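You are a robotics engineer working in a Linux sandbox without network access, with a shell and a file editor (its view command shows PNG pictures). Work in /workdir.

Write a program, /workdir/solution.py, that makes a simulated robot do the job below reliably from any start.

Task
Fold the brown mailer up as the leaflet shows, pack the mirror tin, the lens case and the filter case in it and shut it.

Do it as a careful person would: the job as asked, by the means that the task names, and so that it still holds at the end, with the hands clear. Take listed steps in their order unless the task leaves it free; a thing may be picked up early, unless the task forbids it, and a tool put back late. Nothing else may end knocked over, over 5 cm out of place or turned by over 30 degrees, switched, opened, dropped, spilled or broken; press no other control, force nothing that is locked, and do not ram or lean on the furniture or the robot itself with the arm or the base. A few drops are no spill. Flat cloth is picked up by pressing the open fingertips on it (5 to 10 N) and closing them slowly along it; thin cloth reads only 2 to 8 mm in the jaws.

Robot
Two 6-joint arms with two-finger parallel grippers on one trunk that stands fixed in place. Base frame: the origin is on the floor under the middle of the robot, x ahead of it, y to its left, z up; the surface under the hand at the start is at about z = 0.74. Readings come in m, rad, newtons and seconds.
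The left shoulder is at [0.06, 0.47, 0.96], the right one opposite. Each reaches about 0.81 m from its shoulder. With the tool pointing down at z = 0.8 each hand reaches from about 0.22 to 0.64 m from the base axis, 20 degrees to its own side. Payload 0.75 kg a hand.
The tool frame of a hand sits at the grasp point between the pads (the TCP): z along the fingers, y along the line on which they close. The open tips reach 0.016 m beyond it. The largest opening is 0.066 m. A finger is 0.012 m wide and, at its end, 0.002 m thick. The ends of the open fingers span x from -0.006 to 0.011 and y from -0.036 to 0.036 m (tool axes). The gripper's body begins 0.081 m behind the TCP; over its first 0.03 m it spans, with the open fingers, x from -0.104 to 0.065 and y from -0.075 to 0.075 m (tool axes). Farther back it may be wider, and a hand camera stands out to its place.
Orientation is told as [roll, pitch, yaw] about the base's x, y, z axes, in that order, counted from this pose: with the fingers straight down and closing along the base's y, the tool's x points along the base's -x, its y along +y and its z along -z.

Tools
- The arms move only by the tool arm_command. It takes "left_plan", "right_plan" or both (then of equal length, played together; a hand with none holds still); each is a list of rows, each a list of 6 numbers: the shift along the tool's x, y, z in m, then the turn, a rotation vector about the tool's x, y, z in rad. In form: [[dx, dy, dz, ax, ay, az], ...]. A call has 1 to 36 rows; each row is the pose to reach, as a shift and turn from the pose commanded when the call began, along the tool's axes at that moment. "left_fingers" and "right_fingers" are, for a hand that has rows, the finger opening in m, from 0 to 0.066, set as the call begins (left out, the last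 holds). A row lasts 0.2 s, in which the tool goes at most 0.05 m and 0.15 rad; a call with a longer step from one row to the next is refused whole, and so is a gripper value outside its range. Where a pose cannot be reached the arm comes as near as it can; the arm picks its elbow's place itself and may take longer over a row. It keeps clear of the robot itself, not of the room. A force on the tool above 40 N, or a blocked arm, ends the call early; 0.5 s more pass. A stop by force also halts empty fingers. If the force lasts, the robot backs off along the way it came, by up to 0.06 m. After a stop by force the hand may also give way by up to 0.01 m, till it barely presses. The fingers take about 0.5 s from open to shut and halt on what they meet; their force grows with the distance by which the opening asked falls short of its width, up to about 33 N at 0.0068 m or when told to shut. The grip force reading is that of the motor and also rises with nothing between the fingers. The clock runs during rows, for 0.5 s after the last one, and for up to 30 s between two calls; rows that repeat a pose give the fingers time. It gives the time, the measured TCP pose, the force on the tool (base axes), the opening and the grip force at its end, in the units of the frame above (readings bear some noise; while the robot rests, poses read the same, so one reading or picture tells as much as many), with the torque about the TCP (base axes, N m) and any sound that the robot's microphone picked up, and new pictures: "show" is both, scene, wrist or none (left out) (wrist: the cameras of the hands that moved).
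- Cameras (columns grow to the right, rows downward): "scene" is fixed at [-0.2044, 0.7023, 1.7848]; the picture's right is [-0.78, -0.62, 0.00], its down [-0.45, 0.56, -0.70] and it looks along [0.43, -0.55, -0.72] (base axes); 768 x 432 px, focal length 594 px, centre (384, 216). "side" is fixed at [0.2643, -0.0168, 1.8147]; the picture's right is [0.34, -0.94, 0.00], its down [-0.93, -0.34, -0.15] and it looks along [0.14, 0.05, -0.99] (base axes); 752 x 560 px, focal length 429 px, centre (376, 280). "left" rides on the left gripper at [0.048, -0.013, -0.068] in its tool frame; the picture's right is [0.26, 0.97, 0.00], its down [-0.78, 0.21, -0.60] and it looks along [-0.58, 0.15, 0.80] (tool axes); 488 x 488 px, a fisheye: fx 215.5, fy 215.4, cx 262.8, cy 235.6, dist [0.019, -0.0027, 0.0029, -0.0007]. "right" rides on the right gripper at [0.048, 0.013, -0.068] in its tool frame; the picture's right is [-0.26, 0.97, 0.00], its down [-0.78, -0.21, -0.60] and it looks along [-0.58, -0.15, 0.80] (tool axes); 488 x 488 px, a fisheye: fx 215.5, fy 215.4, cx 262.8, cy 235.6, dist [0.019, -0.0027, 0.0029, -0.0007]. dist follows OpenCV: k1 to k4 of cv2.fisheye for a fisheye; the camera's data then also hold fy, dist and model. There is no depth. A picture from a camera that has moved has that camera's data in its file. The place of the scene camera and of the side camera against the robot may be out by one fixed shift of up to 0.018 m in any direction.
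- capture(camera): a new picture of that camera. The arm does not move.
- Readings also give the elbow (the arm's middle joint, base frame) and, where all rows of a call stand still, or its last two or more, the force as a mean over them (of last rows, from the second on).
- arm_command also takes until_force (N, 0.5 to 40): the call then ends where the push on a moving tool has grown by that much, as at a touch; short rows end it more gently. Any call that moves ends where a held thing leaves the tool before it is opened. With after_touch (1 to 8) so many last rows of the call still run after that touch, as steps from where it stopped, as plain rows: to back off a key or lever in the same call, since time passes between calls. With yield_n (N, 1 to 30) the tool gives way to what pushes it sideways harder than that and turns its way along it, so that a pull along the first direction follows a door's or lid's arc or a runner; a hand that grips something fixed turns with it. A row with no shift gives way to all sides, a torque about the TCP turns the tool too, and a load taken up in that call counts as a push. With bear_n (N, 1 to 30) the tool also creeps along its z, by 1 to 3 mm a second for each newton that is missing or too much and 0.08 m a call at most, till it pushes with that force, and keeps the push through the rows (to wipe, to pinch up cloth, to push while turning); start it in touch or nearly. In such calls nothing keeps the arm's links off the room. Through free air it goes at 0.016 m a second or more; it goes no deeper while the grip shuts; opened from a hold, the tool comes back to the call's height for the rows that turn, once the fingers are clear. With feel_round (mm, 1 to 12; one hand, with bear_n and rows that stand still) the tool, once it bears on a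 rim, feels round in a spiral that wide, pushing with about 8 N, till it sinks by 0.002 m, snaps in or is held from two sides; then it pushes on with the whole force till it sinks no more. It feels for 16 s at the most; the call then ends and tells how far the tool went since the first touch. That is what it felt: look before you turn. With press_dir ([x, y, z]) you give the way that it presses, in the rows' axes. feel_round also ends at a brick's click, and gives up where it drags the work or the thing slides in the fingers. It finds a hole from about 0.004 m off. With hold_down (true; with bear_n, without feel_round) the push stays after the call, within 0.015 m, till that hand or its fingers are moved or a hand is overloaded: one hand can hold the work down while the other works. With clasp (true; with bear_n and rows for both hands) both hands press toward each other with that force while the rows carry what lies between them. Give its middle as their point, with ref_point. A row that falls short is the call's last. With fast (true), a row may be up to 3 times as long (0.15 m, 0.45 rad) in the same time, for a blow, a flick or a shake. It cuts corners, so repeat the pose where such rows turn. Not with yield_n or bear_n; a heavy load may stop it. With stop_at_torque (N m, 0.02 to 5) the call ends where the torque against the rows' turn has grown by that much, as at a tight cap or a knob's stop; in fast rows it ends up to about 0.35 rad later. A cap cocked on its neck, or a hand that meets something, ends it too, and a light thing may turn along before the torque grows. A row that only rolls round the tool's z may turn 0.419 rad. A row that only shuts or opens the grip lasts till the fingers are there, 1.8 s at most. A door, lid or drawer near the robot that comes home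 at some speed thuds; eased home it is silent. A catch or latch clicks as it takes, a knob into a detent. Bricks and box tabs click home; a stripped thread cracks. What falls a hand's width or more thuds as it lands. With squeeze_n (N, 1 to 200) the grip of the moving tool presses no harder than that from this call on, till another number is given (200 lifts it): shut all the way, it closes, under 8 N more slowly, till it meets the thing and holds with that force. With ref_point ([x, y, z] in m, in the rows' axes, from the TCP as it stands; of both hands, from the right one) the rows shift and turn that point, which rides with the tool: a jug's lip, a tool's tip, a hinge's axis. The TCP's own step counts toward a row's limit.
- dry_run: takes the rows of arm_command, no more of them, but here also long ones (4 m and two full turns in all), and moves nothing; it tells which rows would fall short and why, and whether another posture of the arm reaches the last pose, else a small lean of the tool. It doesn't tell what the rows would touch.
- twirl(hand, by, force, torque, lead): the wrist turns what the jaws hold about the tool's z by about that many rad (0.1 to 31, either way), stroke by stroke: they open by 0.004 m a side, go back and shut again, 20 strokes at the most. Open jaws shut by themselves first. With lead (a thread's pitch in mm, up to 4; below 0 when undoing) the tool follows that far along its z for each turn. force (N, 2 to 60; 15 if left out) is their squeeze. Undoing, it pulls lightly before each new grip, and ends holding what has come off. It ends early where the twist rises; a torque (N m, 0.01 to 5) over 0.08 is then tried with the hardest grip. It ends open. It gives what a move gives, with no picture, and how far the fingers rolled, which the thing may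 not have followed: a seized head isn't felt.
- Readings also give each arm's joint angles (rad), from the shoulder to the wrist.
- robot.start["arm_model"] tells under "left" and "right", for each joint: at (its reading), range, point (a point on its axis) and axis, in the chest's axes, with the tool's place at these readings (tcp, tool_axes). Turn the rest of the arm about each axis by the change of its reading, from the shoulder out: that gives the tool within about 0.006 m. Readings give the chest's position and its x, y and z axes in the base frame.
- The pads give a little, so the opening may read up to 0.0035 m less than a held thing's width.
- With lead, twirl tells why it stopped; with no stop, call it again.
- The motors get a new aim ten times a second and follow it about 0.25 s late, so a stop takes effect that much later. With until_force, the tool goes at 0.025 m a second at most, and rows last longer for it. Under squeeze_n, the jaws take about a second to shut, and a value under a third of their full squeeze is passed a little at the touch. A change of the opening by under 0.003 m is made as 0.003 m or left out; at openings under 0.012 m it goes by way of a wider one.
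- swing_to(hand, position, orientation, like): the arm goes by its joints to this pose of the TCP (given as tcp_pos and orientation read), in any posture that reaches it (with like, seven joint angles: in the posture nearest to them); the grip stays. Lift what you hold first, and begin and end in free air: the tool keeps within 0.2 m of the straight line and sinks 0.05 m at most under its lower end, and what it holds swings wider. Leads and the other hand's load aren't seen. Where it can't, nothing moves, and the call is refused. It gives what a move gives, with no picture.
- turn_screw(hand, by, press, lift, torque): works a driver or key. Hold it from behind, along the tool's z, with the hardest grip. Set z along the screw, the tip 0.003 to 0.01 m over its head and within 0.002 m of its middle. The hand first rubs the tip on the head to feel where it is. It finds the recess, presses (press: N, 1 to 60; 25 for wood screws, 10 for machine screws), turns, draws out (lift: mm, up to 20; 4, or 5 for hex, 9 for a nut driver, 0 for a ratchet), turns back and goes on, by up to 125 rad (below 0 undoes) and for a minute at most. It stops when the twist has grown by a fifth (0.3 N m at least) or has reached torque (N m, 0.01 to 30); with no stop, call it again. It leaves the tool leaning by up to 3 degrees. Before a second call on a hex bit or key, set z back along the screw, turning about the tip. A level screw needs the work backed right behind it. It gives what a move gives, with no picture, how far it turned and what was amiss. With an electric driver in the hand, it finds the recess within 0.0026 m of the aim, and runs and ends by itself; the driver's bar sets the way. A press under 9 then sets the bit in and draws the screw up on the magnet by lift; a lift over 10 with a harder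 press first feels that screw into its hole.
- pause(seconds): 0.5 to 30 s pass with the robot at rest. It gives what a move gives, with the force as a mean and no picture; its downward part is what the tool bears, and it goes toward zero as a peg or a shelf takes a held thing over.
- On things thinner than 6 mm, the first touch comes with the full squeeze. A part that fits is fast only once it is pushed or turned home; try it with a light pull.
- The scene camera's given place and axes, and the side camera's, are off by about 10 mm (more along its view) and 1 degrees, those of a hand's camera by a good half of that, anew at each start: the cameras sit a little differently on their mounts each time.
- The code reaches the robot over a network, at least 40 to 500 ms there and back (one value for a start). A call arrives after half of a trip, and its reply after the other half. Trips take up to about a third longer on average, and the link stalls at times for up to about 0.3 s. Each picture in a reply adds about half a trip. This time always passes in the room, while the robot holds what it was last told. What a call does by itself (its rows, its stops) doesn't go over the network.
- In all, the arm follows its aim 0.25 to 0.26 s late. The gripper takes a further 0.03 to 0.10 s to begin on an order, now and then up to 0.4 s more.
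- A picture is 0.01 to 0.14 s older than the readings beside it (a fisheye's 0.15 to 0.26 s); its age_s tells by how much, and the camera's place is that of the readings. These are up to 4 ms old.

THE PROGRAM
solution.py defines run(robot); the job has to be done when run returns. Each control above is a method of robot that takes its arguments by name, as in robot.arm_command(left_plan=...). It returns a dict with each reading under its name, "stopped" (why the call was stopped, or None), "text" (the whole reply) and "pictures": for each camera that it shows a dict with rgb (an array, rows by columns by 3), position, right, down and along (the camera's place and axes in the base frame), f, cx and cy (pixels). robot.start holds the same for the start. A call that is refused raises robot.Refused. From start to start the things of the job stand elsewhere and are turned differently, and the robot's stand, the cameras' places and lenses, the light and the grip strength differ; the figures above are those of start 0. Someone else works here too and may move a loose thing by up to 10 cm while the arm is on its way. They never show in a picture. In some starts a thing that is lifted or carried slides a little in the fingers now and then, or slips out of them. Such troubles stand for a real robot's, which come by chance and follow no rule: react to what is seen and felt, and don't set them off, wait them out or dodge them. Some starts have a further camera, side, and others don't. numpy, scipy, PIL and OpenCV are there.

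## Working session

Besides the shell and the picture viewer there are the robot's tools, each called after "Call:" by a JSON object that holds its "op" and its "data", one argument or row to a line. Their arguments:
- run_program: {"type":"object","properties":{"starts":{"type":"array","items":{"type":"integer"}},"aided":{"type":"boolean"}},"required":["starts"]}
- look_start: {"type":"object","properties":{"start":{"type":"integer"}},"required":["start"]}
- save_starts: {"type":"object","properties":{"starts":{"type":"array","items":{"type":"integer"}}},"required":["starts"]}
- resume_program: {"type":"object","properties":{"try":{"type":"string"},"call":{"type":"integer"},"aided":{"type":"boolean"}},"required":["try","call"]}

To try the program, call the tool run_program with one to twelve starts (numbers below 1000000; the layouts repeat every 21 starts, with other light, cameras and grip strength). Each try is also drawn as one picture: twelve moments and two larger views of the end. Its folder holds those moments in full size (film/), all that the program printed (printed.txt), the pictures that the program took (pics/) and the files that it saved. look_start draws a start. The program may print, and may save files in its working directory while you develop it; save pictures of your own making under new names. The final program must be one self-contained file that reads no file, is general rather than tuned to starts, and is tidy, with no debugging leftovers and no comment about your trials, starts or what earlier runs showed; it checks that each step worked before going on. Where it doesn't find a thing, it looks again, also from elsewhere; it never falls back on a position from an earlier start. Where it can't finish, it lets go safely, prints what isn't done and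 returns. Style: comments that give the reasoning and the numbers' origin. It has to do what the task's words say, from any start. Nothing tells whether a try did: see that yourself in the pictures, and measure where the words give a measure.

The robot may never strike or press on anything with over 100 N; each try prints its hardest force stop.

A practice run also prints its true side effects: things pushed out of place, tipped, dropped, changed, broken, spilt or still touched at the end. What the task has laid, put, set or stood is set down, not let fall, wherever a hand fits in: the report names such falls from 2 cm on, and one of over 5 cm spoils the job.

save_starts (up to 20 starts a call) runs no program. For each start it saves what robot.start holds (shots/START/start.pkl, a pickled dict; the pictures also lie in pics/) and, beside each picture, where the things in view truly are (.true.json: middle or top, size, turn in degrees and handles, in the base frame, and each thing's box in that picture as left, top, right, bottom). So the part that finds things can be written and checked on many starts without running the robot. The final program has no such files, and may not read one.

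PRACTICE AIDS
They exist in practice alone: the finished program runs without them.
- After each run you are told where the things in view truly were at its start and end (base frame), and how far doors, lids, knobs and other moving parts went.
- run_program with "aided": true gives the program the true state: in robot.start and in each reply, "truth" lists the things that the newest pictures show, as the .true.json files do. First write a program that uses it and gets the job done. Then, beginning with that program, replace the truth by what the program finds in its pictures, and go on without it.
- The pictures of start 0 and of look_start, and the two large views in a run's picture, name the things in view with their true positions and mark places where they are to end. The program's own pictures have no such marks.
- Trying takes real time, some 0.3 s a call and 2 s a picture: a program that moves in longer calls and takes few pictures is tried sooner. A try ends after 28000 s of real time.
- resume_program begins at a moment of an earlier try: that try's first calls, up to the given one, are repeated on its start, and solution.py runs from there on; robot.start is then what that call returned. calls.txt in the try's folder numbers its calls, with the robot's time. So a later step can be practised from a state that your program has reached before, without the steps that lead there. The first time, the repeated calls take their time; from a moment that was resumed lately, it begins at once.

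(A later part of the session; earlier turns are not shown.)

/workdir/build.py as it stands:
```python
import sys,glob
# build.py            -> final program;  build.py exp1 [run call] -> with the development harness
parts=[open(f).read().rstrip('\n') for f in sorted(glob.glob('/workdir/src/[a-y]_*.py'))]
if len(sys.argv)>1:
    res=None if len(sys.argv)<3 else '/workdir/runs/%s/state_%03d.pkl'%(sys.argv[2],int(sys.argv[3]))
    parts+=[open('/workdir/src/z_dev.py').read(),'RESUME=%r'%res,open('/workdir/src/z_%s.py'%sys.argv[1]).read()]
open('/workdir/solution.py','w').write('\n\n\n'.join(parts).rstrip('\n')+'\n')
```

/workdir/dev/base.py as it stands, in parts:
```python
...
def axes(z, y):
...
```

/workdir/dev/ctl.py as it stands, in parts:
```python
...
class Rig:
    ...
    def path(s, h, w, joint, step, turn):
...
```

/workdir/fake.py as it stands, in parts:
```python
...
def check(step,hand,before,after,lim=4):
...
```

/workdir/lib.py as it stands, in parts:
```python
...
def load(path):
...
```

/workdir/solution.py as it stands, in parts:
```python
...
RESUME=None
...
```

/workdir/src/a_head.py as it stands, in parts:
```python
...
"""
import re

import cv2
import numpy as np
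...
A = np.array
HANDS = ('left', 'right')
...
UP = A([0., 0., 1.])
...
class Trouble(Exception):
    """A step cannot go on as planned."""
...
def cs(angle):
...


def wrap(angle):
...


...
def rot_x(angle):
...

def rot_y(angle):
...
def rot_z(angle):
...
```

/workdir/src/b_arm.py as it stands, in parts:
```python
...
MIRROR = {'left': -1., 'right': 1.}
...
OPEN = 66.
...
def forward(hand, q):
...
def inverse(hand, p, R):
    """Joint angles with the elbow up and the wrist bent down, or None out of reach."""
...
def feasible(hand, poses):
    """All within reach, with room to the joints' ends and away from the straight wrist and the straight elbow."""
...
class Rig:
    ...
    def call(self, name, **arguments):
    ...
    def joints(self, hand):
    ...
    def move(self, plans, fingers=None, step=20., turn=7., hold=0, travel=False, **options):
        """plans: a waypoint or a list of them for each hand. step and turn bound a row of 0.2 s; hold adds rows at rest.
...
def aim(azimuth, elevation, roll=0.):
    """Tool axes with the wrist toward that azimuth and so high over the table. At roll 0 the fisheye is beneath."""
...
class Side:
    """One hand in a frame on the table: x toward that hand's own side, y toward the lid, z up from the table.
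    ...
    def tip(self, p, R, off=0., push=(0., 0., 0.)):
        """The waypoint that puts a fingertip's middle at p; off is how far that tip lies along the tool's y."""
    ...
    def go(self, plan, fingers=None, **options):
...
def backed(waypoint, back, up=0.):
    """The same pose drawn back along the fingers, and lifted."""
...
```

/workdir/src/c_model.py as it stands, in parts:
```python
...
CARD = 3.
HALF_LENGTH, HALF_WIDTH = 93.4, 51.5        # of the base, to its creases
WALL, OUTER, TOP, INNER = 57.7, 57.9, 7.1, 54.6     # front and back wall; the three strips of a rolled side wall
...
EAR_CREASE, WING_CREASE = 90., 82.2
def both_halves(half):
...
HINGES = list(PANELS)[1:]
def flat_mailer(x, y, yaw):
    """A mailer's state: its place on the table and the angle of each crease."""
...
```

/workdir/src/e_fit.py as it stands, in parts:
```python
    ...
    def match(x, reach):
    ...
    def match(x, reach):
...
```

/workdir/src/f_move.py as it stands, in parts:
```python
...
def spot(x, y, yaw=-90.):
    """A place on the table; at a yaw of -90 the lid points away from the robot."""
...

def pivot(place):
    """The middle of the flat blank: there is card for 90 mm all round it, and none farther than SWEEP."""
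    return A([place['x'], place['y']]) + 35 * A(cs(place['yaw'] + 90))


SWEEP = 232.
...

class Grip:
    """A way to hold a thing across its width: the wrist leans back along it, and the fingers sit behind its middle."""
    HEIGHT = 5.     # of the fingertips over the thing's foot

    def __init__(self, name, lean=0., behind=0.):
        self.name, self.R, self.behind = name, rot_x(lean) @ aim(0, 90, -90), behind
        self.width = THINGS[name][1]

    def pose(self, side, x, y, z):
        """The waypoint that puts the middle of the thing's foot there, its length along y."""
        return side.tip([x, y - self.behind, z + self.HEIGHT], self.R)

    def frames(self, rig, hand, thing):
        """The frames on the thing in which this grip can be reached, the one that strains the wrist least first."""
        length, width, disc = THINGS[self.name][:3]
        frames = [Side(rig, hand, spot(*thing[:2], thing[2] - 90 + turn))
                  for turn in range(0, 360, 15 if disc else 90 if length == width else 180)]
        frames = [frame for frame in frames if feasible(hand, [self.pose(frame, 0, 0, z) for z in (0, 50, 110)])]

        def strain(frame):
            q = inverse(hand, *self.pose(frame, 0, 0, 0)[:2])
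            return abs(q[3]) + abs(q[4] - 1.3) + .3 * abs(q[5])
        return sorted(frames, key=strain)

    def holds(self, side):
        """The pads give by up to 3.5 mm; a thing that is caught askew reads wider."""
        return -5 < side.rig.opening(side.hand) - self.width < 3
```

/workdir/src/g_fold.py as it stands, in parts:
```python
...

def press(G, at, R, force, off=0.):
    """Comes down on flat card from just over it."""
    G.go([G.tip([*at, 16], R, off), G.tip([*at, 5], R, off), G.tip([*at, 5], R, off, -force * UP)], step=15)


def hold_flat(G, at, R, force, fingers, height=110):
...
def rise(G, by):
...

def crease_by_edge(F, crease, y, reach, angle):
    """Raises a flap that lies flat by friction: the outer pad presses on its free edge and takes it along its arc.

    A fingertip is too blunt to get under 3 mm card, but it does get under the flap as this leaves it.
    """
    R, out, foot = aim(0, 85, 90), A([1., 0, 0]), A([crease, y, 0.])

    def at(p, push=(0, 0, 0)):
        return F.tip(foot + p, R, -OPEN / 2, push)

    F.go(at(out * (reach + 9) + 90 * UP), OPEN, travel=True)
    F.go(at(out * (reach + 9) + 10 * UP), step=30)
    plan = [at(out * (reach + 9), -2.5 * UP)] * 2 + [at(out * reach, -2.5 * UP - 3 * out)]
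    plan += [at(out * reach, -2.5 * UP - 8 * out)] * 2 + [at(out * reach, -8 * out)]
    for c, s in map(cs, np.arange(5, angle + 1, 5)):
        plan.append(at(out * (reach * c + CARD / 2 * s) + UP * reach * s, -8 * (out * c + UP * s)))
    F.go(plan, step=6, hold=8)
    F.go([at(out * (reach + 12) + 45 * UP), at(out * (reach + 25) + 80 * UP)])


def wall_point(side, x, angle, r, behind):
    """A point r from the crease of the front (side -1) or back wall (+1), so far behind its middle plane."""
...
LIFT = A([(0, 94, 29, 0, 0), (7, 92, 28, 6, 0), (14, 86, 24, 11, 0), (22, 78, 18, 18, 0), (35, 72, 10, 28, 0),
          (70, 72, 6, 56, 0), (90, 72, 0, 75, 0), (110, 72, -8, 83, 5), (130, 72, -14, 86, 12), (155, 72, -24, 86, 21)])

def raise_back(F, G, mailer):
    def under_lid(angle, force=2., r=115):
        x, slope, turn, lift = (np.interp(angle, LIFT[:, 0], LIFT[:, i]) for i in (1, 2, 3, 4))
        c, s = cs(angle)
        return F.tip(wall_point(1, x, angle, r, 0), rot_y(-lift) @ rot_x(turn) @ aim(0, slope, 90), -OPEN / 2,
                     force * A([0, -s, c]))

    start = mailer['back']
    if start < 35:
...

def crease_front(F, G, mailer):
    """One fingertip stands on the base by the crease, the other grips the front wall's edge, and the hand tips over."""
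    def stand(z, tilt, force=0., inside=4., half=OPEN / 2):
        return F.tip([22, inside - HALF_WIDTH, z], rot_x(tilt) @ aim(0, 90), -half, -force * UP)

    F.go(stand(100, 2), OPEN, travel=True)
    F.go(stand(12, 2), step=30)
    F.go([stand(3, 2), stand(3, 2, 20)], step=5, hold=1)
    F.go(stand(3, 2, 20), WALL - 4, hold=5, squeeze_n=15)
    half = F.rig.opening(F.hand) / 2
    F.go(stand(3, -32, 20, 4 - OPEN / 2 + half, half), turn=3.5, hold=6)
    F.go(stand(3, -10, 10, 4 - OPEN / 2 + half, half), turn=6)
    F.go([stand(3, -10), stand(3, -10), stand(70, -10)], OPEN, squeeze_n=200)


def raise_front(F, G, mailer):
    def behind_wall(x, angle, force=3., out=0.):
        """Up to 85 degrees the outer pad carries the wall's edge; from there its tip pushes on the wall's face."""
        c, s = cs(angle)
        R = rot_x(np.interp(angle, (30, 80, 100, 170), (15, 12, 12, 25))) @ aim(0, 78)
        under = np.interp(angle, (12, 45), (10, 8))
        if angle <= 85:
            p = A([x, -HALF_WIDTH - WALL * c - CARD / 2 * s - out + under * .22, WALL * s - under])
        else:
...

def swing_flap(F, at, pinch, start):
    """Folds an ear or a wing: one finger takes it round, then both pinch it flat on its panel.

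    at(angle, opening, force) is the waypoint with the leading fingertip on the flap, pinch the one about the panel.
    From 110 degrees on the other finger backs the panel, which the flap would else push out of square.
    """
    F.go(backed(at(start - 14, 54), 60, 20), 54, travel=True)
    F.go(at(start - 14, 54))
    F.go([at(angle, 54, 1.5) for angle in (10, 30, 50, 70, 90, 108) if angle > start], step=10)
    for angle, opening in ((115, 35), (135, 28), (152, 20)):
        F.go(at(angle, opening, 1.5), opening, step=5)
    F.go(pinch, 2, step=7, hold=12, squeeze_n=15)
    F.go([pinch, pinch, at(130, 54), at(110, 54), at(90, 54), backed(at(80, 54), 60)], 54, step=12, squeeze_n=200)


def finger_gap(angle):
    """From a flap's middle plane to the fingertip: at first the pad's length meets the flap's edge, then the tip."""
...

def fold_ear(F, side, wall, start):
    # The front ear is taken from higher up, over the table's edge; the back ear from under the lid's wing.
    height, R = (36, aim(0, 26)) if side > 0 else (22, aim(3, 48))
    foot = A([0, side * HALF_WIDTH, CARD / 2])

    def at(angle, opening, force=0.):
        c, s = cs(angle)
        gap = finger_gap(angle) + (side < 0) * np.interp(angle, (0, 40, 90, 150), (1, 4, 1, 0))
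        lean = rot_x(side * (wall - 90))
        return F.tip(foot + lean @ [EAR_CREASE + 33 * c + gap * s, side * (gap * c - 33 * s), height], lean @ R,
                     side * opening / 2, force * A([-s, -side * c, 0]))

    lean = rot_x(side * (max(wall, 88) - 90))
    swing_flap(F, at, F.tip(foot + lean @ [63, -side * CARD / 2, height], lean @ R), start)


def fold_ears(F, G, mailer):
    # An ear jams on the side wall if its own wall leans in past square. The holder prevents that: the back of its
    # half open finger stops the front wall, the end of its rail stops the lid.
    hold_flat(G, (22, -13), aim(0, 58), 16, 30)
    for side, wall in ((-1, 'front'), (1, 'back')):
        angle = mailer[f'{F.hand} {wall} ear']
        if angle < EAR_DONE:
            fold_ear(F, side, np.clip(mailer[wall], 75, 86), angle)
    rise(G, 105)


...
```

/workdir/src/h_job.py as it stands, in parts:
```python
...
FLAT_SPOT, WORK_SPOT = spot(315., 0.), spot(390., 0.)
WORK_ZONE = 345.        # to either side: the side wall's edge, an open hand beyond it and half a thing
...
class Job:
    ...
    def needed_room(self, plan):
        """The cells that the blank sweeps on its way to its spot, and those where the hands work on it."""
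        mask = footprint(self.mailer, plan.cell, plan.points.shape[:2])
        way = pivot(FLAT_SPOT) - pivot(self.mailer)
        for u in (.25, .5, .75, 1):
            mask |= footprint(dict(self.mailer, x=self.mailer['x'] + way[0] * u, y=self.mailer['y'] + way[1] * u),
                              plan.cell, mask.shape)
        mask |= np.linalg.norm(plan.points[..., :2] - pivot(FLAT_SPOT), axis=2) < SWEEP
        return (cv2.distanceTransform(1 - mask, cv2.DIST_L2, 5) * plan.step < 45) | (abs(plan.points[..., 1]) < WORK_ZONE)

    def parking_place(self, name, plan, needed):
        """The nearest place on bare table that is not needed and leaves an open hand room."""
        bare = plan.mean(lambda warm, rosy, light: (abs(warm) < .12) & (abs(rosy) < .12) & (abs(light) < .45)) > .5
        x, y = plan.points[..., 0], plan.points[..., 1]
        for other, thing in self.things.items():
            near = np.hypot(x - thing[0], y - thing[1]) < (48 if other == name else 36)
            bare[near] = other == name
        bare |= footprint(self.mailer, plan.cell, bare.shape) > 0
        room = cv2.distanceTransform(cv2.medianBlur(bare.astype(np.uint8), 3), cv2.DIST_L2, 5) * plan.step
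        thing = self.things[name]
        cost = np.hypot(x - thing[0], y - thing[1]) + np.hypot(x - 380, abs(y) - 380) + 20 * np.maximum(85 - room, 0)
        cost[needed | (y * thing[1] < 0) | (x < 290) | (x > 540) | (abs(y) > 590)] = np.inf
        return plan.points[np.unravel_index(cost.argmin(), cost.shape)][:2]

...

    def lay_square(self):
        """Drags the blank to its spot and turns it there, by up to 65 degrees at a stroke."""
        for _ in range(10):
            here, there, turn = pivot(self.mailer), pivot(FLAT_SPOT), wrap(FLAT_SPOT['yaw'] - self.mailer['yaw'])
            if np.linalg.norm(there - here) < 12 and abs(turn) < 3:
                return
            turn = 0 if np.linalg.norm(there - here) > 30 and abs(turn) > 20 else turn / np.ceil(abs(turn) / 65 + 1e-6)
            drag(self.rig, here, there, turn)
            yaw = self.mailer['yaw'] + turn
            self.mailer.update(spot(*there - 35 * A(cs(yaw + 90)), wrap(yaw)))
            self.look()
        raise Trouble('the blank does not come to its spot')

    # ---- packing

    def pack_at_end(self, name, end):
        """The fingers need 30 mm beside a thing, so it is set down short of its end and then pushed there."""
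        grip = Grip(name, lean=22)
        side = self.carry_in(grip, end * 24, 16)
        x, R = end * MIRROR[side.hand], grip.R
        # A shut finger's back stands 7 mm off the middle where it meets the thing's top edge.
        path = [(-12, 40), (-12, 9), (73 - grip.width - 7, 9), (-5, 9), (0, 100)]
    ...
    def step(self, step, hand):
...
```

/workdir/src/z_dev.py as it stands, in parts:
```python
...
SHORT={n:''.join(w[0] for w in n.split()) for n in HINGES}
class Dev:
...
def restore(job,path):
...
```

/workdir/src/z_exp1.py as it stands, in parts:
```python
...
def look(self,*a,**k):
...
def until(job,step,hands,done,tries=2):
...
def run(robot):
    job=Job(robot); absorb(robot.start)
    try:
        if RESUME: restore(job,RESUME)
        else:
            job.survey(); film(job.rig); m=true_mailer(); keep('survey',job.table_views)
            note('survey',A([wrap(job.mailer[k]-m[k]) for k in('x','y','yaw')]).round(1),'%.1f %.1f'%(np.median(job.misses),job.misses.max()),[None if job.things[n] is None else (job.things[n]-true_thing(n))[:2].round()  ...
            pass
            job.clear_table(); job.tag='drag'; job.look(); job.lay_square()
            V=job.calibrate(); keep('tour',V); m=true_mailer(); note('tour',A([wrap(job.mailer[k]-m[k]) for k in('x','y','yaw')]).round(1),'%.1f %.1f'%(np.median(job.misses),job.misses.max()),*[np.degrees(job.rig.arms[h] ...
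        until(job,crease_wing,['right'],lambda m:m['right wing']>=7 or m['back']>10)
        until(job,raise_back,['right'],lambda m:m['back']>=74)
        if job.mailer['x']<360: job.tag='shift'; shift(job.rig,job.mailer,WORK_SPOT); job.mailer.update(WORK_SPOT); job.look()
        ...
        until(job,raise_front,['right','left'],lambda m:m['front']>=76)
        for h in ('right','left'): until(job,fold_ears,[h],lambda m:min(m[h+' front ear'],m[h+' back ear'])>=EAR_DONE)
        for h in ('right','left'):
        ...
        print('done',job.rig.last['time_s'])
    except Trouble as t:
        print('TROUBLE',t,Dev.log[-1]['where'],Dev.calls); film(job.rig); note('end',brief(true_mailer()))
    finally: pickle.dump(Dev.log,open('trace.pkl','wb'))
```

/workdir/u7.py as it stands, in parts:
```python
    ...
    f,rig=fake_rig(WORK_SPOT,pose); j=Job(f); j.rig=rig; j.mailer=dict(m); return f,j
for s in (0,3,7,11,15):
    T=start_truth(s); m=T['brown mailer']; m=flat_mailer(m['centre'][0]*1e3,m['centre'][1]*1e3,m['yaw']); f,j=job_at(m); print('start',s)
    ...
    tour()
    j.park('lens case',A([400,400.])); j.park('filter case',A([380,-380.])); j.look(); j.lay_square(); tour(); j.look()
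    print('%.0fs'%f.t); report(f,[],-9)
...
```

```bash
cd /workdir; cat > tr.py <<'E'
exec(open('lib.py').read())
run,a,b=sys.argv[1],int(sys.argv[2]),int(sys.argv[3]); L=pickle.load(open(f'runs/{run}/trace.pkl','rb')); keys=sys.argv[4].split(',') if len(sys.argv)>4 else None
for e in L:
    if a<=e['n']<=b:
        t=e['truth']; out='%d %s '%(e['n'],e['where'])
        for h in HANDS:
            d=e[h]
            if d['moved'] and d['goal'] is not None:
                S=Side(None,h,t or spot(390,0)); p,R=forward(h,d['q']+d['off'])
                out+='%s lag%s F%s w%.0f q5:%.0f '%(h[0],(S.axes.T@(p-d['goal'][0])).round().astype(int).tolist(),(S.axes.T@d['F']).round().astype(int).tolist(),d['w'],np.degrees(d['q'][4]))
        if t: out+='| %.0f %.0f %.0f '%(t['x'],t['y'],t['yaw'])+' '.join('%s%.0f'%(SHORT[n],t[n]) for n in HINGES if (SHORT[n] in keys if keys else abs(t[n])>1.5))
        print(out.replace(', ',','),e['stopped'] or '',*e['heard'])
E
python3 tr.py 052_start11 108 153 f,b,l,rfe,rbe; python3 tr.py 052_start15 95 96
```

```text
108 hold_flat:821 l lag[0,0,-1] F[4,-3,1] w0 q5:40 | 383 -1 -89 f12 b80 l5 rfe0 rbe-11 
109 press:817 l lag[1,0,-1] F[3,-4,21] w0 q5:30 | 383 -1 -89 f12 b80 l5 rfe0 rbe-11 
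110 raise_front:934 r lag[0,0,0] F[4,-3,1] w66 q5:40 | 384 -1 -89 f12 b80 l5 rfe0 rbe-11 
111 raise_front:935 r lag[-1,0,1] F[-1,0,1] w66 q5:30 | 384 -1 -89 f12 b80 l5 rfe0 rbe-11 
112 raise_front:936 r lag[1,-2,-1] F[5,-8,1] w66 q5:42 | 390 0 -85 f83 b80 l5 rfe0 rbe-11 
113 raise_front:938 r lag[-1,0,-1] F[-4,4,-2] w66 q5:35 | 390 0 -85 f39 b80 l5 rfe0 rbe-11 
114 rise:826 l lag[0,1,2] F[0,2,-3] w0 q5:39 | 387 4 -85 f39 b79 l5 rfe0 rbe-11 
115 hold_flat:821 l lag[-4,0,1] F[-3,3,-3] w66 q5:41 | 387 4 -85 f39 b79 l5 rfe0 rbe-11 
116 press:817 l lag[3,0,-1] F[5,-4,21] w65 q5:35 | 387 4 -85 f39 b79 l5 rfe0 rbe-11 
117 raise_front:945 r lag[0,-2,-1] F[5,-2,0] w66 q5:44 | 387 4 -85 f39 b79 l5 rfe0 rbe-11 
118 raise_front:946 r lag[0,-2,-1] F[6,-8,1] w66 q5:52 | 391 3 -84 f87 b79 l5 rfe0 rbe-11 
119 raise_front:947 r lag[1,0,0] F[-4,1,-1] w24 q5:48 | 403 1 -79 f98 b79 l5 rfe0 rbe-11 
120 raise_front:948 r lag[-3,-1,10] F[7,-9,20] w24 q5:41 | 404 1 -79 f141 b79 l5 rfe-5 rbe-11 
121 raise_front:949 | 404 1 -79 f147 b79 l5 rfe-24 rbe-11 
122 raise_front:950 r lag[-1,0,-1] F[-6,4,-2] w24 q5:48 | 404 1 -79 f79 b79 l5 rfe-10 rbe-11 
123 rise:826 r lag[0,0,0] F[0,-1,-3] w24 q5:56 | 404 1 -79 f79 b79 l5 rfe-10 rbe-11 
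124 rise:826 l lag[0,0,0] F[0,-1,-3] w66 q5:39 | 402 3 -79 f79 b79 l5 rfe-10 rbe-11 
125 look:1244 l lag[1,1,2] F[-2,1,-2] w66 q5:46 r lag[-2,-1,-1] F[-1,5,-1] w66 q5:46 | 402 3 -79 f79 b79 l5 rfe-10 rbe-11 
128 hold_flat:821 l lag[2,-3,-2] F[4,-3,0] w30 q5:35 | 402 3 -79 f79 b79 l5 rfe-10 rbe-11 
129 press:817 l lag[2,4,-1] F[5,-2,19] w30 q5:25 | 402 3 -79 f79 b78 l5 rfe-10 rbe-11 
130 swing_flap:961 r lag[-1,-1,3] F[0,1,2] w54 q5:39 | 403 3 -79 f79 b78 l5 rfe-10 rbe-11 
131 swing_flap:962 r lag[0,2,0] F[2,-2,2] w54 q5:35 | 403 3 -79 f79 b78 l5 rfe-10 rbe-11 
132 swing_flap:963 r lag[0,2,0] F[3,-3,2] w54 q5:36 | 403 3 -79 f81 b78 l5 rfe116 rbe-11 
133 swing_flap:965 r lag[0,1,0] F[2,-3,2] w35 q5:36 | 403 3 -79 f79 b78 l5 rfe124 rbe-11 
134 swing_flap:965 r lag[1,0,-1] F[3,-3,3] w28 q5:35 | 403 2 -79 f78 b78 l5 rfe142 rbe-11 
135 swing_flap:965 r lag[0,-1,-1] F[0,1,0] w21 q5:34 | 403 2 -79 f79 b78 l5 rfe159 rbe-11 
136 swing_flap:966 r lag[-1,2,0] F[-1,-2,2] w7 q5:42 | 403 2 -79 f86 b78 l5 rfe172 rbe-11 
137 swing_flap:967 r lag[0,-1,-2] F[-2,3,-4] w54 q5:41 | 403 2 -79 f78 b78 l5 rfe97 rbe-11 
138 swing_flap:961 r lag[0,-1,1] F[0,-8,3] w54 q5:82 | 403 2 -79 f78 b78 l5 rfe97 rbe-11 
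139 swing_flap:962 r lag[1,0,1] F[1,-1,1] w54 q5:76 | 403 2 -79 f78 b78 l5 rfe97 rbe-11 
140 swing_flap:963 r lag[1,1,-1] F[3,-6,3] w54 q5:69 | 403 2 -79 f78 b78 l5 rfe97 rbe111 
141 swing_flap:965 r lag[0,1,-4] F[0,7,-5] w35 q5:68 | 403 2 -79 f78 b75 l5 rfe97 rbe118 
142 swing_flap:965 r lag[1,1,0] F[3,-6,2] w28 q5:68 | 403 2 -79 f78 b76 l4 rfe97 rbe136 
143 swing_flap:965 r lag[2,2,0] F[4,-7,3] w20 q5:67 | 403 2 -79 f78 b76 l4 rfe97 rbe152 
144 swing_flap:966 r lag[3,2,-3] F[-1,8,0] w7 q5:63 | 400 1 -81 f78 b81 l0 rfe97 rbe172 
145 swing_flap:967 r lag[1,-1,-3] F[-1,6,-4] w54 q5:75 | 400 1 -81 f78 b75 l0 rfe97 rbe96 
146 rise:826 l lag[1,1,0] F[1,-1,-3] w30 q5:36 | 397 5 -80 f78 b75 l4 rfe96 rbe96 
147 look:1244 l lag[1,2,1] F[-2,4,-2] w66 q5:49 r lag[-1,-1,-4] F[0,5,-2] w66 q5:47 | 397 5 -80 f78 b75 l4 rfe96 rbe96 
150 hold_flat:821 r lag[0,2,1] F[4,-4,0] w30 q5:51 | 397 5 -80 f78 b75 l4 rfe96 rbe96 
151 press:817 r lag[1,0,1] F[5,-3,22] w30 q5:41 | 397 5 -80 f78 b75 l4 rfe96 rbe96 
152 swing_flap:961 l lag[0,3,2] F[-3,2,-3] w54 q5:21 | 397 5 -80 f78 b75 l4 rfe96 rbe96 
153 swing_flap:962 l lag[25,-3,44] F[3,-1,2] w54 q5:23 | 397 5 -81 f78 b75 l4 rfe96 rbe96 
95 hold_flat:821 l lag[1,1,1] F[5,-2,1] w66 q5:49 | 321 6 -92 rw18 
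96 press:817 l lag[-1,0,2] F[8,-3,16] w66 q5:46 | 322 5 -92 rw18 
```

```bash
cd /workdir; cat > src/z_e2.py <<'E'
def run(robot):
    job=Job(robot); restore(job,RESUME)
    try: job.step(raise_back,'right')
    except Trouble as t: print(t,job.rig.last['text'][:700]); print(np.degrees(job.rig.joints('left')),np.degrees(inverse('left',*job.rig.arms['left'].command)))
E
python3 build.py e2 052_start15 94
```

```text
(no output)
```

Call:
{"op": "resume_program", "data": {
  "try": "052_start15",
  "call": 94,
  "aided": true
}}

```text
start 15: the program ran to its end; ended at 247 s after 2 calls; force stops 0; side effects: optics mailer is still touched; picture: runs/053_start15/film.png
truly, at the start (base frame, m): brown mailer middle [0.404, 0.127, 0.741], turned 158.0 degrees; mirror tin middle [0.568, 0.445, 0.748], turned 21.0 degrees; brown mailer inside top [0.402, 0.123, 0.743], turned 158.0 degrees; lens case middle [0.353, 0.51, 0.748], turned -56.0 degrees; filter case middle [0.455, -0.242, 0.748], turned -30.0 degrees; brown mailer right lid wing middle [0.248, 0.018, 0.741], turned to 0.0 degrees (shut 90.0, open 0.0); brown mailer lid middle [0.344, -0.021, 0.741], turned to -0.0 degrees (shut 90.0, open 0.0); brown mailer right back ear middle [0.27, 0.096, 0.741], turned to 0.0 degrees (shut 90.0, open 0.0); brown mailer back wall middle [0.374, 0.052, 0.741], turned to -0.0 degrees (shut 90.0, open 0.0); brown mailer tuck flap middle [0.316, -0.09, 0.741], turned to -0.0 degrees (shut 90.0, open 0.0); brown mailer right outer wall middle [0.29, 0.173, 0.741], turned to -0.0 degrees (shut 90.0, open 0.0); brown mailer left lid wing middle [0.439, -0.06, 0.741], turned to 0.0 degrees (shut 90.0, open 0.0); brown mailer right wall top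 middle [0.26, 0.185, 0.741], turned to -0.0 degrees (shut 90.0, open 0.0); brown mailer left back ear middle [0.478, 0.012, 0.741], turned to 0.0 degrees (shut 90.0, open 0.0); brown mailer right inner wall middle [0.231, 0.197, 0.741], turned to -0.0 degrees (shut 90.0, open 0.0); brown mailer right front ear middle [0.33, 0.243, 0.741], turned to -0.0 degrees (shut 90.0, open 0.0)
truly, at the end (base frame, m): brown mailer middle [0.322, 0.005, 0.741], turned -93.0 degrees; mirror tin middle [0.568, 0.445, 0.748], turned 21.0 degrees; brown mailer inside top [0.326, 0.005, 0.743], turned -93.0 degrees; lens case middle [0.353, 0.51, 0.748], turned -56.0 degrees; filter case middle [0.385, -0.381, 0.748], turned -180.0 degrees; brown mailer front wall middle [0.242, 0.008, 0.742], turned to 0.2 degrees (shut 90.0, open 0.0); brown mailer back wall middle [0.402, 0.001, 0.742], turned to 0.0 degrees (shut 90.0, open 0.0); brown mailer left outer wall middle [0.327, 0.127, 0.741], turned to 0.0 degrees (shut 90.0, open 0.0); brown mailer left front ear middle [0.248, 0.121, 0.742], turned to 0.5 degrees (shut 90.0, open 0.0); brown mailer left back ear middle [0.406, 0.113, 0.742], turned to 0.5 degrees (shut 90.0, open 0.0); brown mailer right outer wall middle [0.316, -0.118, 0.742], turned to 0.1 degrees (shut 90.0, open 0.0); brown mailer right front ear middle [0.238, -0.104, 0.742], turned to 0.4 degrees (shut 90.0, open 0.0); brown mailer left wall top middle [0.329, 0.159, 0.742], turned to -0.0 degrees (shut 90.0, open 0.0); brown mailer right inner wall middle [0.313, -0.181, 0.742], turned to -0.0 degrees (shut 90.0, open 0.0); brown mailer right wall top middle [0.315, -0.15, 0.742], turned to -0.0 degrees (shut 90.0, open 0.0); brown mailer right back ear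 middle [0.396, -0.111, 0.742], turned to 1.1 degrees (shut 90.0, open 0.0)
truly, parts that move: brown mailer right lid wing turns from 90 (shut) to 0 (open) degrees: 0 at the start, 0 to 41.6 on the way, 18.5 at the end; brown mailer lid turns from 90 (shut) to 0 (open) degrees: -0 at the start, -0 to 0.1 on the way, 0 at the end; brown mailer right back ear turns from 90 (shut) to 0 (open) degrees: 0 at the start, 0 to 1.2 on the way, 1.1 at the end; brown mailer back wall turns from 90 (shut) to 0 (open) degrees: -0 at the start, -0.1 to -0 on the way, 0 at the end; brown mailer tuck flap turns from 90 (shut) to 0 (open) degrees: -0 at the start, -0 to 0.8 on the way, 0.8 at the end; brown mailer right outer wall turns from 90 (shut) to 0 (open) degrees: -0 at the start, -0 to 0.2 on the way, 0.1 at the end; brown mailer left lid wing turns from 90 (shut) to 0 (open) degrees: 0 at the start, 0 to 0.5 on the way, 0.5 at the end; brown mailer right wall top turns from 90 (shut) to 0 (open) degrees: -0 at the start, -0 to -0 on the way, -0 at the end
a move ended early (a row fell short) time_s: 246.6
left_tcp_pos: [0.3033, -0.001, 0.7639]
left_orientation: [-0.04, -0.737, -0.072]
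left_wrist_force: [-1.6, 4.0, 13.7]
left_torque: [-0.02, 0.01, 0.05]
left_grip_width: 0.0661
left_finger_force: 0.0
left_joint angles: [1.332, 0.801, 0.0, 1.567, -1.07, 0.796, 2.037]
left_elbow: [0.1212, 0.221, 1.126]
left hand out of reach, approached as far as the arm can: row 5 (row 5: the arm would meet the robot's body; short by 0.006 m and 0.017 rad)
right_tcp_pos: [0.3215, -0.1735, 0.8898]
right_orientation: [0.009, -0.695, 1.553]
right_wrist_force: [1.9, 1.1, -1.3]
right_torque: [-0.01, 0.05, 0.06]
right_grip_width: 0.0661
right_finger_force: 0.1
right_joint angles: [0.574, 0.117, 0.0, 2.21
[ 76.32  45.89  89.78 -61.31  45.61 116.71] [ 76.37  47.42  89.73 -60.49  45.23 116.46]
```

```bash
cd /workdir; python3 - <<'E'
p='src/f_move.py'; s=open(p).read()
a=s.index("def pivot("); b=s.index("class Grip:")
s=s[:a]+'''MIDDLE, SWEEP = A([0, 35]), 232.        # the flat blank's middle, and how far its corners lie from there
# The fingertips drag by small panels: a large one rubs on the table at its far corners, and the pad would slip first.
HANDLES = both_halves([(30, -85), (113, -76), (185, 0), (125, 0), (113, 76), (104, 165), (40, 230)])


def on_table(place, point):
    return A([place['x'], place['y']]) + rot_z(place['yaw'])[:2, :2] @ point


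def pivot(place):
    return on_table(place, MIDDLE)


def about(middle, yaw):
    return spot(*on_table(spot(*middle, yaw), -MIDDLE), wrap(yaw))


def drag(rig, mailer, goal, handles):
    """Each hand presses on a panel that lies flat, and together they slide and turn the mailer to the goal."""
    middles = np.linspace(pivot(mailer), pivot(goal), 7)
    yaws = mailer['yaw'] + np.linspace(0, wrap(goal['yaw'] - mailer['yaw']), 7)
    paths = [A([on_table(about(*place), handle) for place in zip(middles, yaws)]) for handle in handles]

    def stroke(hand, path, R):
        frames = [Side(rig, hand, spot(*p)) for p in path]
        # The card's friction on the table, about 0.45, would else lift a hand that pulls toward its shoulder.
        way = np.c_[np.gradient(path, axis=0), np.zeros(len(path))]
        pushes = 8 * (.45 * way / (np.linalg.norm(way, axis=1, keepdims=True) + 1) - UP)
        first, last = ([frame.tip([0, 0, z], R) for z in (70, 16, 5)] for frame in (frames[0], frames[-1]))
        pressed = [(*frame.tip([0, 0, 5], R)[:2], push) for frame, push in zip(frames, pushes)]
        return first + [(*first[-1][:2], -8 * UP)] * 2 + pressed + pressed[-1:] + last[::-1]

    plans = {}
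    for hand in HANDS:
        def fault(path):
            """Best is a panel far out on the hand's own side that stays clear of the table's near edge."""
            return (MIRROR[hand] * (path - middles)[:, 1]).max() + 3 * max(0, 285 - path[:, 0].min())

        options = (stroke(hand, path, aim(azimuth, slope)) for path in sorted(paths, key=fault)[:len(paths) // 4 + 1]
                   for slope in (56, 72, 46) for azimuth in (0, 15, -60))
        plans[hand] = next((plan for plan in options if feasible(hand, plan)), None)
        if plans[hand] is None:
            raise Trouble('the mailer lies out of reach')
    rig.move({hand: plans[hand][0] for hand in HANDS}, dict.fromkeys(HANDS, 0), travel=True)
    rig.move({hand: plans[hand][1:] for hand in HANDS}, step=15)


'''+s[b:]
open(p,'w').write(s)

p='src/h_job.py'; s=open(p).read()
a=s.index("    def lay_square("); b=s.index("    # ---- packing")
s=s[:a]+'''    def lay_square(self, goal=FLAT_SPOT, handles=HANDLES):
        """Drags the blank to its spot and turns it there, by up to 50 degrees at a stroke."""
        for _ in range(10):
            away, turn = np.linalg.norm(pivot(goal) - pivot(self.mailer)), wrap(goal['yaw'] - self.mailer['yaw'])
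            if away < 12 and abs(turn) < 3:
                return
            turn = 0 if away > 50 and abs(turn) > 20 else turn / np.ceil(abs(turn) / 50 + 1e-6)
            place = about(pivot(goal), self.mailer['yaw'] + turn)
            drag(self.rig, self.mailer, place, handles)
            self.mailer.update(place)
            self.look()
        raise Trouble('the blank does not come to its spot')

'''+s[b:]
open(p,'w').write(s)

p='src/g_fold.py'; s=open(p).read()
a=s.index("def raise_back("); b=s.index("def crease_front(")
s=s[:a]+'''def under_lid(F, angle, r, force=0.):
    x, slope, turn, lift = (np.interp(angle, LIFT[:, 0], LIFT[:, i]) for i in (1, 2, 3, 4))
    c, s = cs(angle)
    return F.tip(wall_point(1, x, angle, r, 0), rot_y(-lift) @ rot_x(turn) @ aim(0, slope, 90), -OPEN / 2,
                 force * A([0, -s, c]))


def lift_back(F, G, mailer):
    """While the pull is upward the base itself has to be held; the holder comes from the front to clear the lid."""
    hold_flat(G, (35, 0), aim(-72, 50), 16, OPEN, 60)
    if mailer['back'] < 12:
        chisel = aim(0, 29, 90)
        F.go(F.tip([145, 170, 70], chisel, -OPEN / 2), OPEN, travel=True)
        F.go(F.tip([145, 170, 12], chisel, -OPEN / 2))
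        F.go([F.tip([x, y, z], chisel, -OPEN / 2) for x, y, z in ((140, 168, 2), (120, 168, 1), (94, 166, 2))], step=8)
    else:
        F.go([backed(under_lid(F, mailer['back'] - 8, 115), 70, up) for up in (40, 0)], OPEN, travel=True)
        F.go(under_lid(F, mailer['back'] - 8, 115))
    F.go([under_lid(F, angle, 115, 1.5) for angle in (7, 14, 22, 35, 50, 65, 80, 93) if angle > mailer['back']], step=10)
    F.go([under_lid(F, angle, 115) for angle in (80, 65, 50, 34)], step=15)
    F.go([backed(under_lid(F, 34, 115), 80), backed(under_lid(F, 34, 115), 90, 60)], step=30)
    rise(G, 50)


def fold_back(F, G, mailer):
    """The lid now comes down over the base, so the holder stands aside, on the side wall's crease."""
    start, r = min(mailer['back'], 85), 100
    hold_flat(G, (147, 10), aim(0, 55), 24, OPEN, 55)
    F.go([backed(under_lid(F, start - 12, r), 90, up) for up in (50, 0)], OPEN, travel=True)
    F.go(under_lid(F, start - 12, r))
    # Past about 150 degrees the ears bear on the side walls and stop it.
    F.go([under_lid(F, angle, r, 2) for angle in (50, 65, 80, 95, 110, 122, 134, 144, 152) if angle > start], step=12)
    F.rig.call('pause', seconds=15)
    F.go([under_lid(F, angle, r) for angle in (135, 120, 105, 90, 75, 68)], step=15)
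    F.go(backed(under_lid(F, 68, r), 95))
    rise(G, 60)


'''+s[b:]
a=s.index("def raise_front("); b=s.index("def swing_flap(")
s=s[:a]+'''def behind_front(F, x, opening, angle, force=0., out=0.):
    """Up to 85 degrees the front pad carries the wall's edge; from there its tip pushes on the wall's face."""
    c, s = cs(angle)
    R = rot_x(np.interp(angle, (30, 80, 100, 170), (15, 12, 12, 25))) @ aim(0, 78)
    under = np.interp(angle, (12, 45), (10, 8))
    if angle <= 85:
        p = A([x, -HALF_WIDTH - WALL * c - CARD / 2 * s - out + under * .22, WALL * s - under])
    else:
        p = wall_point(-1, x, angle, 48, CARD / 2) + [0, -out, 1.3]
    push = np.interp(angle, (12, 40), (0, 1)) * A([0, s, c]) + np.interp(angle, (45, 80), (1.7, 0)) * A([0, c, -s])
    return F.tip(p, R, opening / 2, force * push)


def lift_front(F, G, mailer):
    at, start = partial(behind_front, F, 35, OPEN), max(12, mailer['front'] - 3)
    hold_flat(G, (60, -15), aim(0, 58), 22, 0)
    F.go(backed(at(start, out=9), 0, 70), OPEN, travel=True)
    F.go(at(start, out=9), step=15)
    F.go([at(angle, 3) for angle in (start, start, 20, 28, 36, 45, 55, 65, 75, 85, 97) if angle >= start], step=8)
    F.go([at(85), at(65), at(45, out=8), backed(at(45, out=8), 0, 50)], step=15)
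    rise(G, 90)


def fold_front(F, G, mailer):
    """The wall now comes down over the base, so the holder stands aside, and the push is as near it as can be."""
    at, start = partial(behind_front, F, -30, 24), min(mailer['front'], 85)
    hold_flat(G, (149, 0), aim(0, 52), 27, OPEN, 100)
    F.go([F.tip([60, -75, 110], aim(0, 70)), backed(at(start, out=8), 0, 40)], 24, travel=True)
    F.go(at(start, out=8))
    F.go([at(angle, 3) for angle in (38, 50, 62, 74, 85, 95, 105, 115, 130, 142, 155, 165) if angle > start], step=8)
    F.rig.call('pause', seconds=15)
    F.go([at(angle) for angle in (150, 135, 120, 100)] + [at(100, out=16), backed(at(100, out=20), 0, 60)], step=12)
    rise(G, 70)


'''+s[b:]
a=s.index("def fold_ear("); b=s.index("def fold_ears(")
s=s[:a]+'''def fold_ear(F, side, wall, start):
    foot, R = A([0, side * HALF_WIDTH, CARD / 2]), aim(0, 28)

    def at(angle, opening, force=0.):
        (c, s), gap = cs(angle), finger_gap(angle)
        lean = rot_x(side * (np.interp(angle, (60, 110), (wall, 86)) - 90))
        return F.tip(foot + lean @ [EAR_CREASE + 33 * c + gap * s, side * (gap * c - 33 * s), 35], lean @ R,
                     side * opening / 2, force * A([-s, -side * c, 0]))

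    swing_flap(F, at, F.tip(foot + [63, -side * CARD / 2, 35], R), start)


'''+s[b:]
s=s.replace("np.clip(mailer[wall], 75, 86)","np.clip(mailer[wall], 70, 86)")
open(p,'w').write(s)
p='src/a_head.py'; s=open(p).read()
s=s.replace("import re\n","import re\nfrom functools import partial\n")
open(p,'w').write(s)
p='src/z_exp1.py'; s=open(p).read()
a=s.index("        until(job,raise_back"); b=s.index("        for h in ('right','left'): until(job,fold_ears")
s=s[:a]+'''        until(job,lift_back,['right'],lambda m:m['back']>=30)
        until(job,fold_back,['right'],lambda m:m['back']>=72)
        def shift():
            if abs(job.mailer['left outer'])+abs(job.mailer['right outer'])<10: job.tag='shift'; job.lay_square(WORK_SPOT,[(125,0),(-125,0)])
        shift()
        until(job,crease_front,['right','left'],lambda m:m['front']>=7)
        until(job,lift_front,['right','left'],lambda m:m['front']>=28)
        until(job,fold_front,['right','left'],lambda m:m['front']>=72)
        shift()
'''+s[b:]
s=s.replace("print('TROUBLE',t,Dev.log[-1]['where'],Dev.calls)","print('TROUBLE',t,Dev.log[-1]['where'],Dev.calls,re.findall('.*out of reach.*',job.rig.last['text']))")
open(p,'w').write(s)
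E
cat > u5.py <<'E'
exec(open('fake.py').read())
STIFFNESS=STIFFNESS*1e6
s0=flat_mailer(315,0,-90); s1=dict(s0,**{'right wing':16}); s2=dict(s1,back=44,lid=3); s3=dict(s1,back=85,lid=6); check(lift_back,'right',s1,s2,1); check(fold_back,'right',s2,s3,1)
s3=dict(s3,x=390); s4=dict(s3,front=13); s5=dict(s3,front=40); s6=dict(s3,front=80); check(lift_front,'right',s4,s5,1); check(fold_front,'right',s5,s6,1)
s6['yaw']=-85; s7=dict(s6,**{'left front ear':89,'left back ear':89}); check(fold_ears,'left',s6,s7,1)
E
python3 u5.py | cut -c1-110; sed -i 's/for s in (0,3,7,11,15)/for s in range(20)/; s/print(.start.,s)/print(s,end=" ")/; s/print(.%.0fs.%f.t); //; s/    tour()$/    pass/; s/tour(); j.look()/j.look()/' u7.py; python3 u7.py | cut -c1-150 | head -40
```

```text
lift_back right 28s
  press 13 l0 -1 f-/base@-0|l1 -1 f-/base@-0
  lift_back 78 r0 -1 f-/right wing@21|r1 0 f+/right wing@56
  lift_back 82 r0 -1 f-/right wing@11|r1 -1 f+/lid@4
  lift_back 83 r1 -1 f-/right wing@46
fold_back right 37s
  press 13 l0 -0 f-/left outer@0|l1 -0 f-/left outer@0
  fold_back 95 r0 -1 f-/right wing@28|r1 -1 f-/right wing@18
  fold_back 97 r1 -1 f-/right wing@42
lift_front right 19s
  press 13 l0 -1 f+/base@-0|l1 -1 f+/base@-0
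  lift_front 135 r0 -1 f+/front@0|r1 -1 f+/front@4|hands 10 
  lift_front 136 hands 10 
fold_front right 34s
  press 13 l0 -1 f+/left top@-0|l1 -1 f+/left top@-0
  fold_front 146 r0 -1 f+/front@4|r1 -1 f-/front@11
  fold_front 148 r1 -1 f+/front@0
fold_ears left 53s
  hold_flat 17 r0 -1 rail/tuck@97|r1 -1 rail/tuck@97
  press 13 r0 -1 f+/front@76|r1 -1 f+/front@76
  swing_flap 158 lstand 0 |llim -1 
  swing_flap 159 llim 1 |lstand -1 
  swing_flap 160 llim -4 |lstand 9 |l0 -1 f+/left front ear@4|l1 -1 f+/left front ear@7
  swing_flap 162 l1 -1 f+/left front ear@14|l0 -1 f-/front@-0
  swing_flap 162 l0 -1 f-/front@18|l1 -1 f-/front@18
  swing_flap 162 l0 -1 f-/front@7|l1 -1 f-/front@7
  swing_flap 163 l0 -1 f-/front@11|l1 -1 f-/front@11
  swing_flap 164 l1 -1 f+/left front ear@11|llim 1 
  swing_flap 160 l0 -1 f-/left back ear@4|l1 -1 f-/left back ear@7
  swing_flap 162 l1 -1 f-/left back ear@14
  swing_flap 162 l0 -0 f+/back@-0|l1 -1 f-/left back ear@18
  swing_flap 162 l0 -1 f+/back@0|l1 -1 f-/left back ear@28
  swing_flap 163 l0 -1 f+/left wing@56|l1 -1 f+/left wing@56
  swing_flap 164 l1 -1 f-/left back ear@11
  rise 22 r0 -1 rail/right wing@129|r1 -1 rail/right wing@129
  check 71 r0 -1 f-/tuck@71|r1 -1 f-/tuck@71
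0 1 2 3 4 5 6 7 8 9   pick 143 rstand 7 
  pick 144 rstand 12 
10 11 12 13 14 15 16 17   drag 52 rstand 10 
18 19   pick 143 lstand -2 
  pick 144 lstand -2 
  pick 145 lstand 8 
pack 101.2
  carry_in 183 l0 3 f+/base@0
  carry_in 184 l0 3 f+/base@-0
  pack_at_end 173 l0 4 f+/base@-0
  carry_in 183 l0 3 f-/base@0
  carry_in 184 l0 3 f+/base@-0
  pack_at_end 173 l0 4 f+/base@0
  carry_in 183 r0 5 f-/base@0
  carry_in 184 r0 5 f+/base@-0
  pack 202 r0 5 fish/tuck@100
```

```bash
cd /workdir; cat > u6.py <<'E'
exec(open('lib.py').read())
for az,el in ((3,48),(8,48),(8,40),(12,44),(8,34),(6,66)):
    Q=[np.degrees(inverse('right',*Side(None,'right',spot(X,y,yaw)).tip([x,yy,25],aim(az,el))[:2])) for X in (378,402) for y in (-15,15) for yaw in (-96,-84) for x,yy in ((165,-106),(123,-106),(90,-45),(63,-50))]
    Q=A(Q); print(az,el,Q[:,3].min().round(),Q[:,3].max().round(),Q[:,4].min().round(),abs(Q[:,5]).max().round())
E
python3 u6.py
```

```text
3 48 70.0 118.0 25.0 159.0
8 48 66.0 109.0 28.0 155.0
8 40 76.0 119.0 35.0 167.0
12 44 68.0 106.0 34.0 159.0
8 34 82.0 123.0 42.0 173.0
6 66 29.0 58.0 19.0 106.0
```

```bash
cd /workdir; python3 - <<'E'
p='src/g_fold.py'; s=open(p).read()
a=s.index("def press(G"); b=s.index("def crease_by_edge(")
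s=s[:a]+'''@contextmanager
def holding_flat(G, x, y, R, force, fingers, height):
    """Bears on flat card meanwhile. The hand comes and goes a little from the front, past the upright lid."""
    over, near, on = G.tip([x, y - 16, height], R), G.tip([x, y, 16], R), G.tip([x, y, 5], R)
    G.go(over, fingers, travel=True)
    G.go([near, on, G.tip([x, y, 5], R, 0, -force * UP)], step=15)
    yield
    G.go([on, near, over], step=30)


'''+s[b:]
import re
# turn hold_flat ... rise(G) pairs into with-blocks
lines=s.split('\n'); out=[]; inside=False
for l in lines:
    m=re.match(r'    hold_flat\(G, \((.*?)\), (aim\(.*?\)), (\w+), (\w+)(?:, (\w+))?\)',l)
    if m: out.append('    with holding_flat(G, %s, %s, %s, %s, %s):'%(*m.groups()[:4],m.group(5) or 110)); inside=True
    elif inside and l.startswith('    rise(G'): inside=False
    elif inside: out.append('    '+l if l else l)
    else: out.append(l)
s='\n'.join(out)
a=s.index("def fold_ear("); b=s.index("def fold_ears(")
s=s[:a]+'''def fold_ear(F, side, wall, start):
    # The hand lies flat under the lid's wing for the back ear; for the front ear its wrist needs it steeper.
    height, R = (35, aim(0, 26)) if side > 0 else (23, aim(5, 46))
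    foot = A([0, side * HALF_WIDTH, CARD / 2])

    def at(angle, opening, force=0.):
        c, s = cs(angle)
        gap = finger_gap(angle) + (side < 0) * np.interp(angle, (0, 40, 90, 150), (1, 4, 1, 0))
        lean = rot_x(side * (np.interp(angle, (60, 110), (wall, 85)) - 90))
        return F.tip(foot + lean @ [EAR_CREASE + 33 * c + gap * s, side * (gap * c - 33 * s), height],
                     lean @ R if side > 0 else R, side * opening / 2, force * A([-s, -side * c, 0]))

    swing_flap(F, at, F.tip(foot + [63, -side * CARD / 2, height], R), start)


'''+s[b:]
open(p,'w').write(s)
p='src/a_head.py'; s=open(p).read()
s=s.replace("from functools import partial\n","from contextlib import contextmanager\nfrom functools import partial\n")
open(p,'w').write(s)
p='src/h_job.py'; s=open(p).read()
s=s.replace(" | (abs(plan.points[..., 1]) < WORK_ZONE)"," | (abs(plan.points[..., 1]) < WORK_ZONE) | (plan.points[..., 0] < 280)")
s=s.replace("(x < 290)","(x < 300)")
open(p,'w').write(s)
p='src/f_move.py'; s=open(p).read()
s=s.replace('''            q = inverse(hand, *self.pose(frame, 0, 0, 0)[:2])
            return abs(q[3]) + abs(q[4] - 1.3) + .3 * abs(q[5])''','''            p, R, _ = self.pose(frame, 0, 0, 0)
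            q, rail = inverse(hand, p, R), p[0] - 90 * R[0, 2] - 75 * abs(R[0, 1]) - 32 * abs(R[0, 0])
            return abs(q[3]) + abs(q[4] - 1.3) + .3 * abs(q[5]) + max(0, STAND + 15 - rail) / 5''')
s=s.replace("MIDDLE, SWEEP =","STAND = 180.        # the plate of the robot's stand ends here, a hand's height over the table\nMIDDLE, SWEEP =")
open(p,'w').write(s)
E
sed -n '/^def lift_back/,/^def crease_front/p' src/g_fold.py | head -22; python3 u5.py | tail -19 | cut -c1-110;  python3 u7.py | cut -c1-150 | head -8; python3 build.py exp1
```

```text
def lift_back(F, G, mailer):
    """While the pull is upward the base itself has to be held; the holder comes from the front to clear the lid."""
    with holding_flat(G, 35, 0, aim(-72, 50), 16, OPEN, 60):
        if mailer['back'] < 12:
            chisel = aim(0, 29, 90)
            F.go(F.tip([145, 170, 70], chisel, -OPEN / 2), OPEN, travel=True)
            F.go(F.tip([145, 170, 12], chisel, -OPEN / 2))
            F.go([F.tip([x, y, z], chisel, -OPEN / 2) for x, y, z in ((140, 168, 2), (120, 168, 1), (94, 166, 2))], step=8)
        else:
            F.go([backed(under_lid(F, mailer['back'] - 8, 115), 70, up) for up in (40, 0)], OPEN, travel=True)
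            F.go(under_lid(F, mailer['back'] - 8, 115))
        F.go([under_lid(F, angle, 115, 1.5) for angle in (7, 14, 22, 35, 50, 65, 80, 93) if angle > mailer['back']], step=10)
        F.go([under_lid(F, angle, 115) for angle in (80, 65, 50, 34)], step=15)
        F.go([backed(under_lid(F, 34, 115), 80), backed(under_lid(F, 34, 115), 90, 60)], step=30)


def fold_back(F, G, mailer):
    """The lid now comes down over the base, so the holder stands aside, on the side wall's crease."""
    start, r = min(mailer['back'], 85), 100
    with holding_flat(G, 147, 10, aim(0, 55), 24, OPEN, 55):
        F.go([backed(under_lid(F, start - 12, r), 90, up) for up in (50, 0)], OPEN, travel=True)
        F.go(under_lid(F, start - 12, r))
  holding_flat 16 l0 -1 f+/left top@-0|l1 -1 f+/left top@-0
  fold_front 138 r0 -1 f+/front@4|r1 -1 f-/front@11
  fold_front 140 r1 -1 f+/front@0
  holding_flat 18 l0 -1 f-/left top@-0|l1 -1 f-/left top@-0
fold_ears left 41s
  holding_flat 16 r0 -1 f+/front@76|r1 -1 f+/front@76
  swing_flap 151 l0 -1 f+/left front ear@11|l1 -1 f+/left front ear@11
  swing_flap 153 l0 -1 f-/front@14|l1 -1 f-/front@14
  swing_flap 153 l0 -1 f-/front@0|l1 -1 f-/front@0
  swing_flap 153 l0 -1 f-/front@11|l1 -1 f-/front@11
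  swing_flap 154 l0 -1 f-/left front ear@39|l1 -1 f-/front@11
  swing_flap 155 l1 -1 f+/left front ear@32
  swing_flap 151 l0 -1 f-/left back ear@4|l1 -1 f-/left back ear@7
  swing_flap 153 l1 -1 f-/left back ear@14
  swing_flap 153 l0 0 f+/back@0|l1 -1 f-/left back ear@18
  swing_flap 153 l0 -0 f+/back@-0|l1 -1 f-/left back ear@28
  swing_flap 154 l0 -1 f+/left back ear@51|l1 -1 f+/left wing@56
  swing_flap 155 l1 -1 f-/left back ear@11
  holding_flat 18 r0 -1 f+/front@76|r1 -1 f+/front@76
0 1 2 3 4 5 6 7 8 9   pick 143 rstand 7 
  pick 144 rstand 12 
10 11 12 13 14 15 16 17   drag 53 rstand 10 
18 19   pick 143 lstand -2 
  pick 144 lstand -2 
  pick 145 lstand 8 
pack 101.2
  carry_in 183 l0 3 f+/base@0
```

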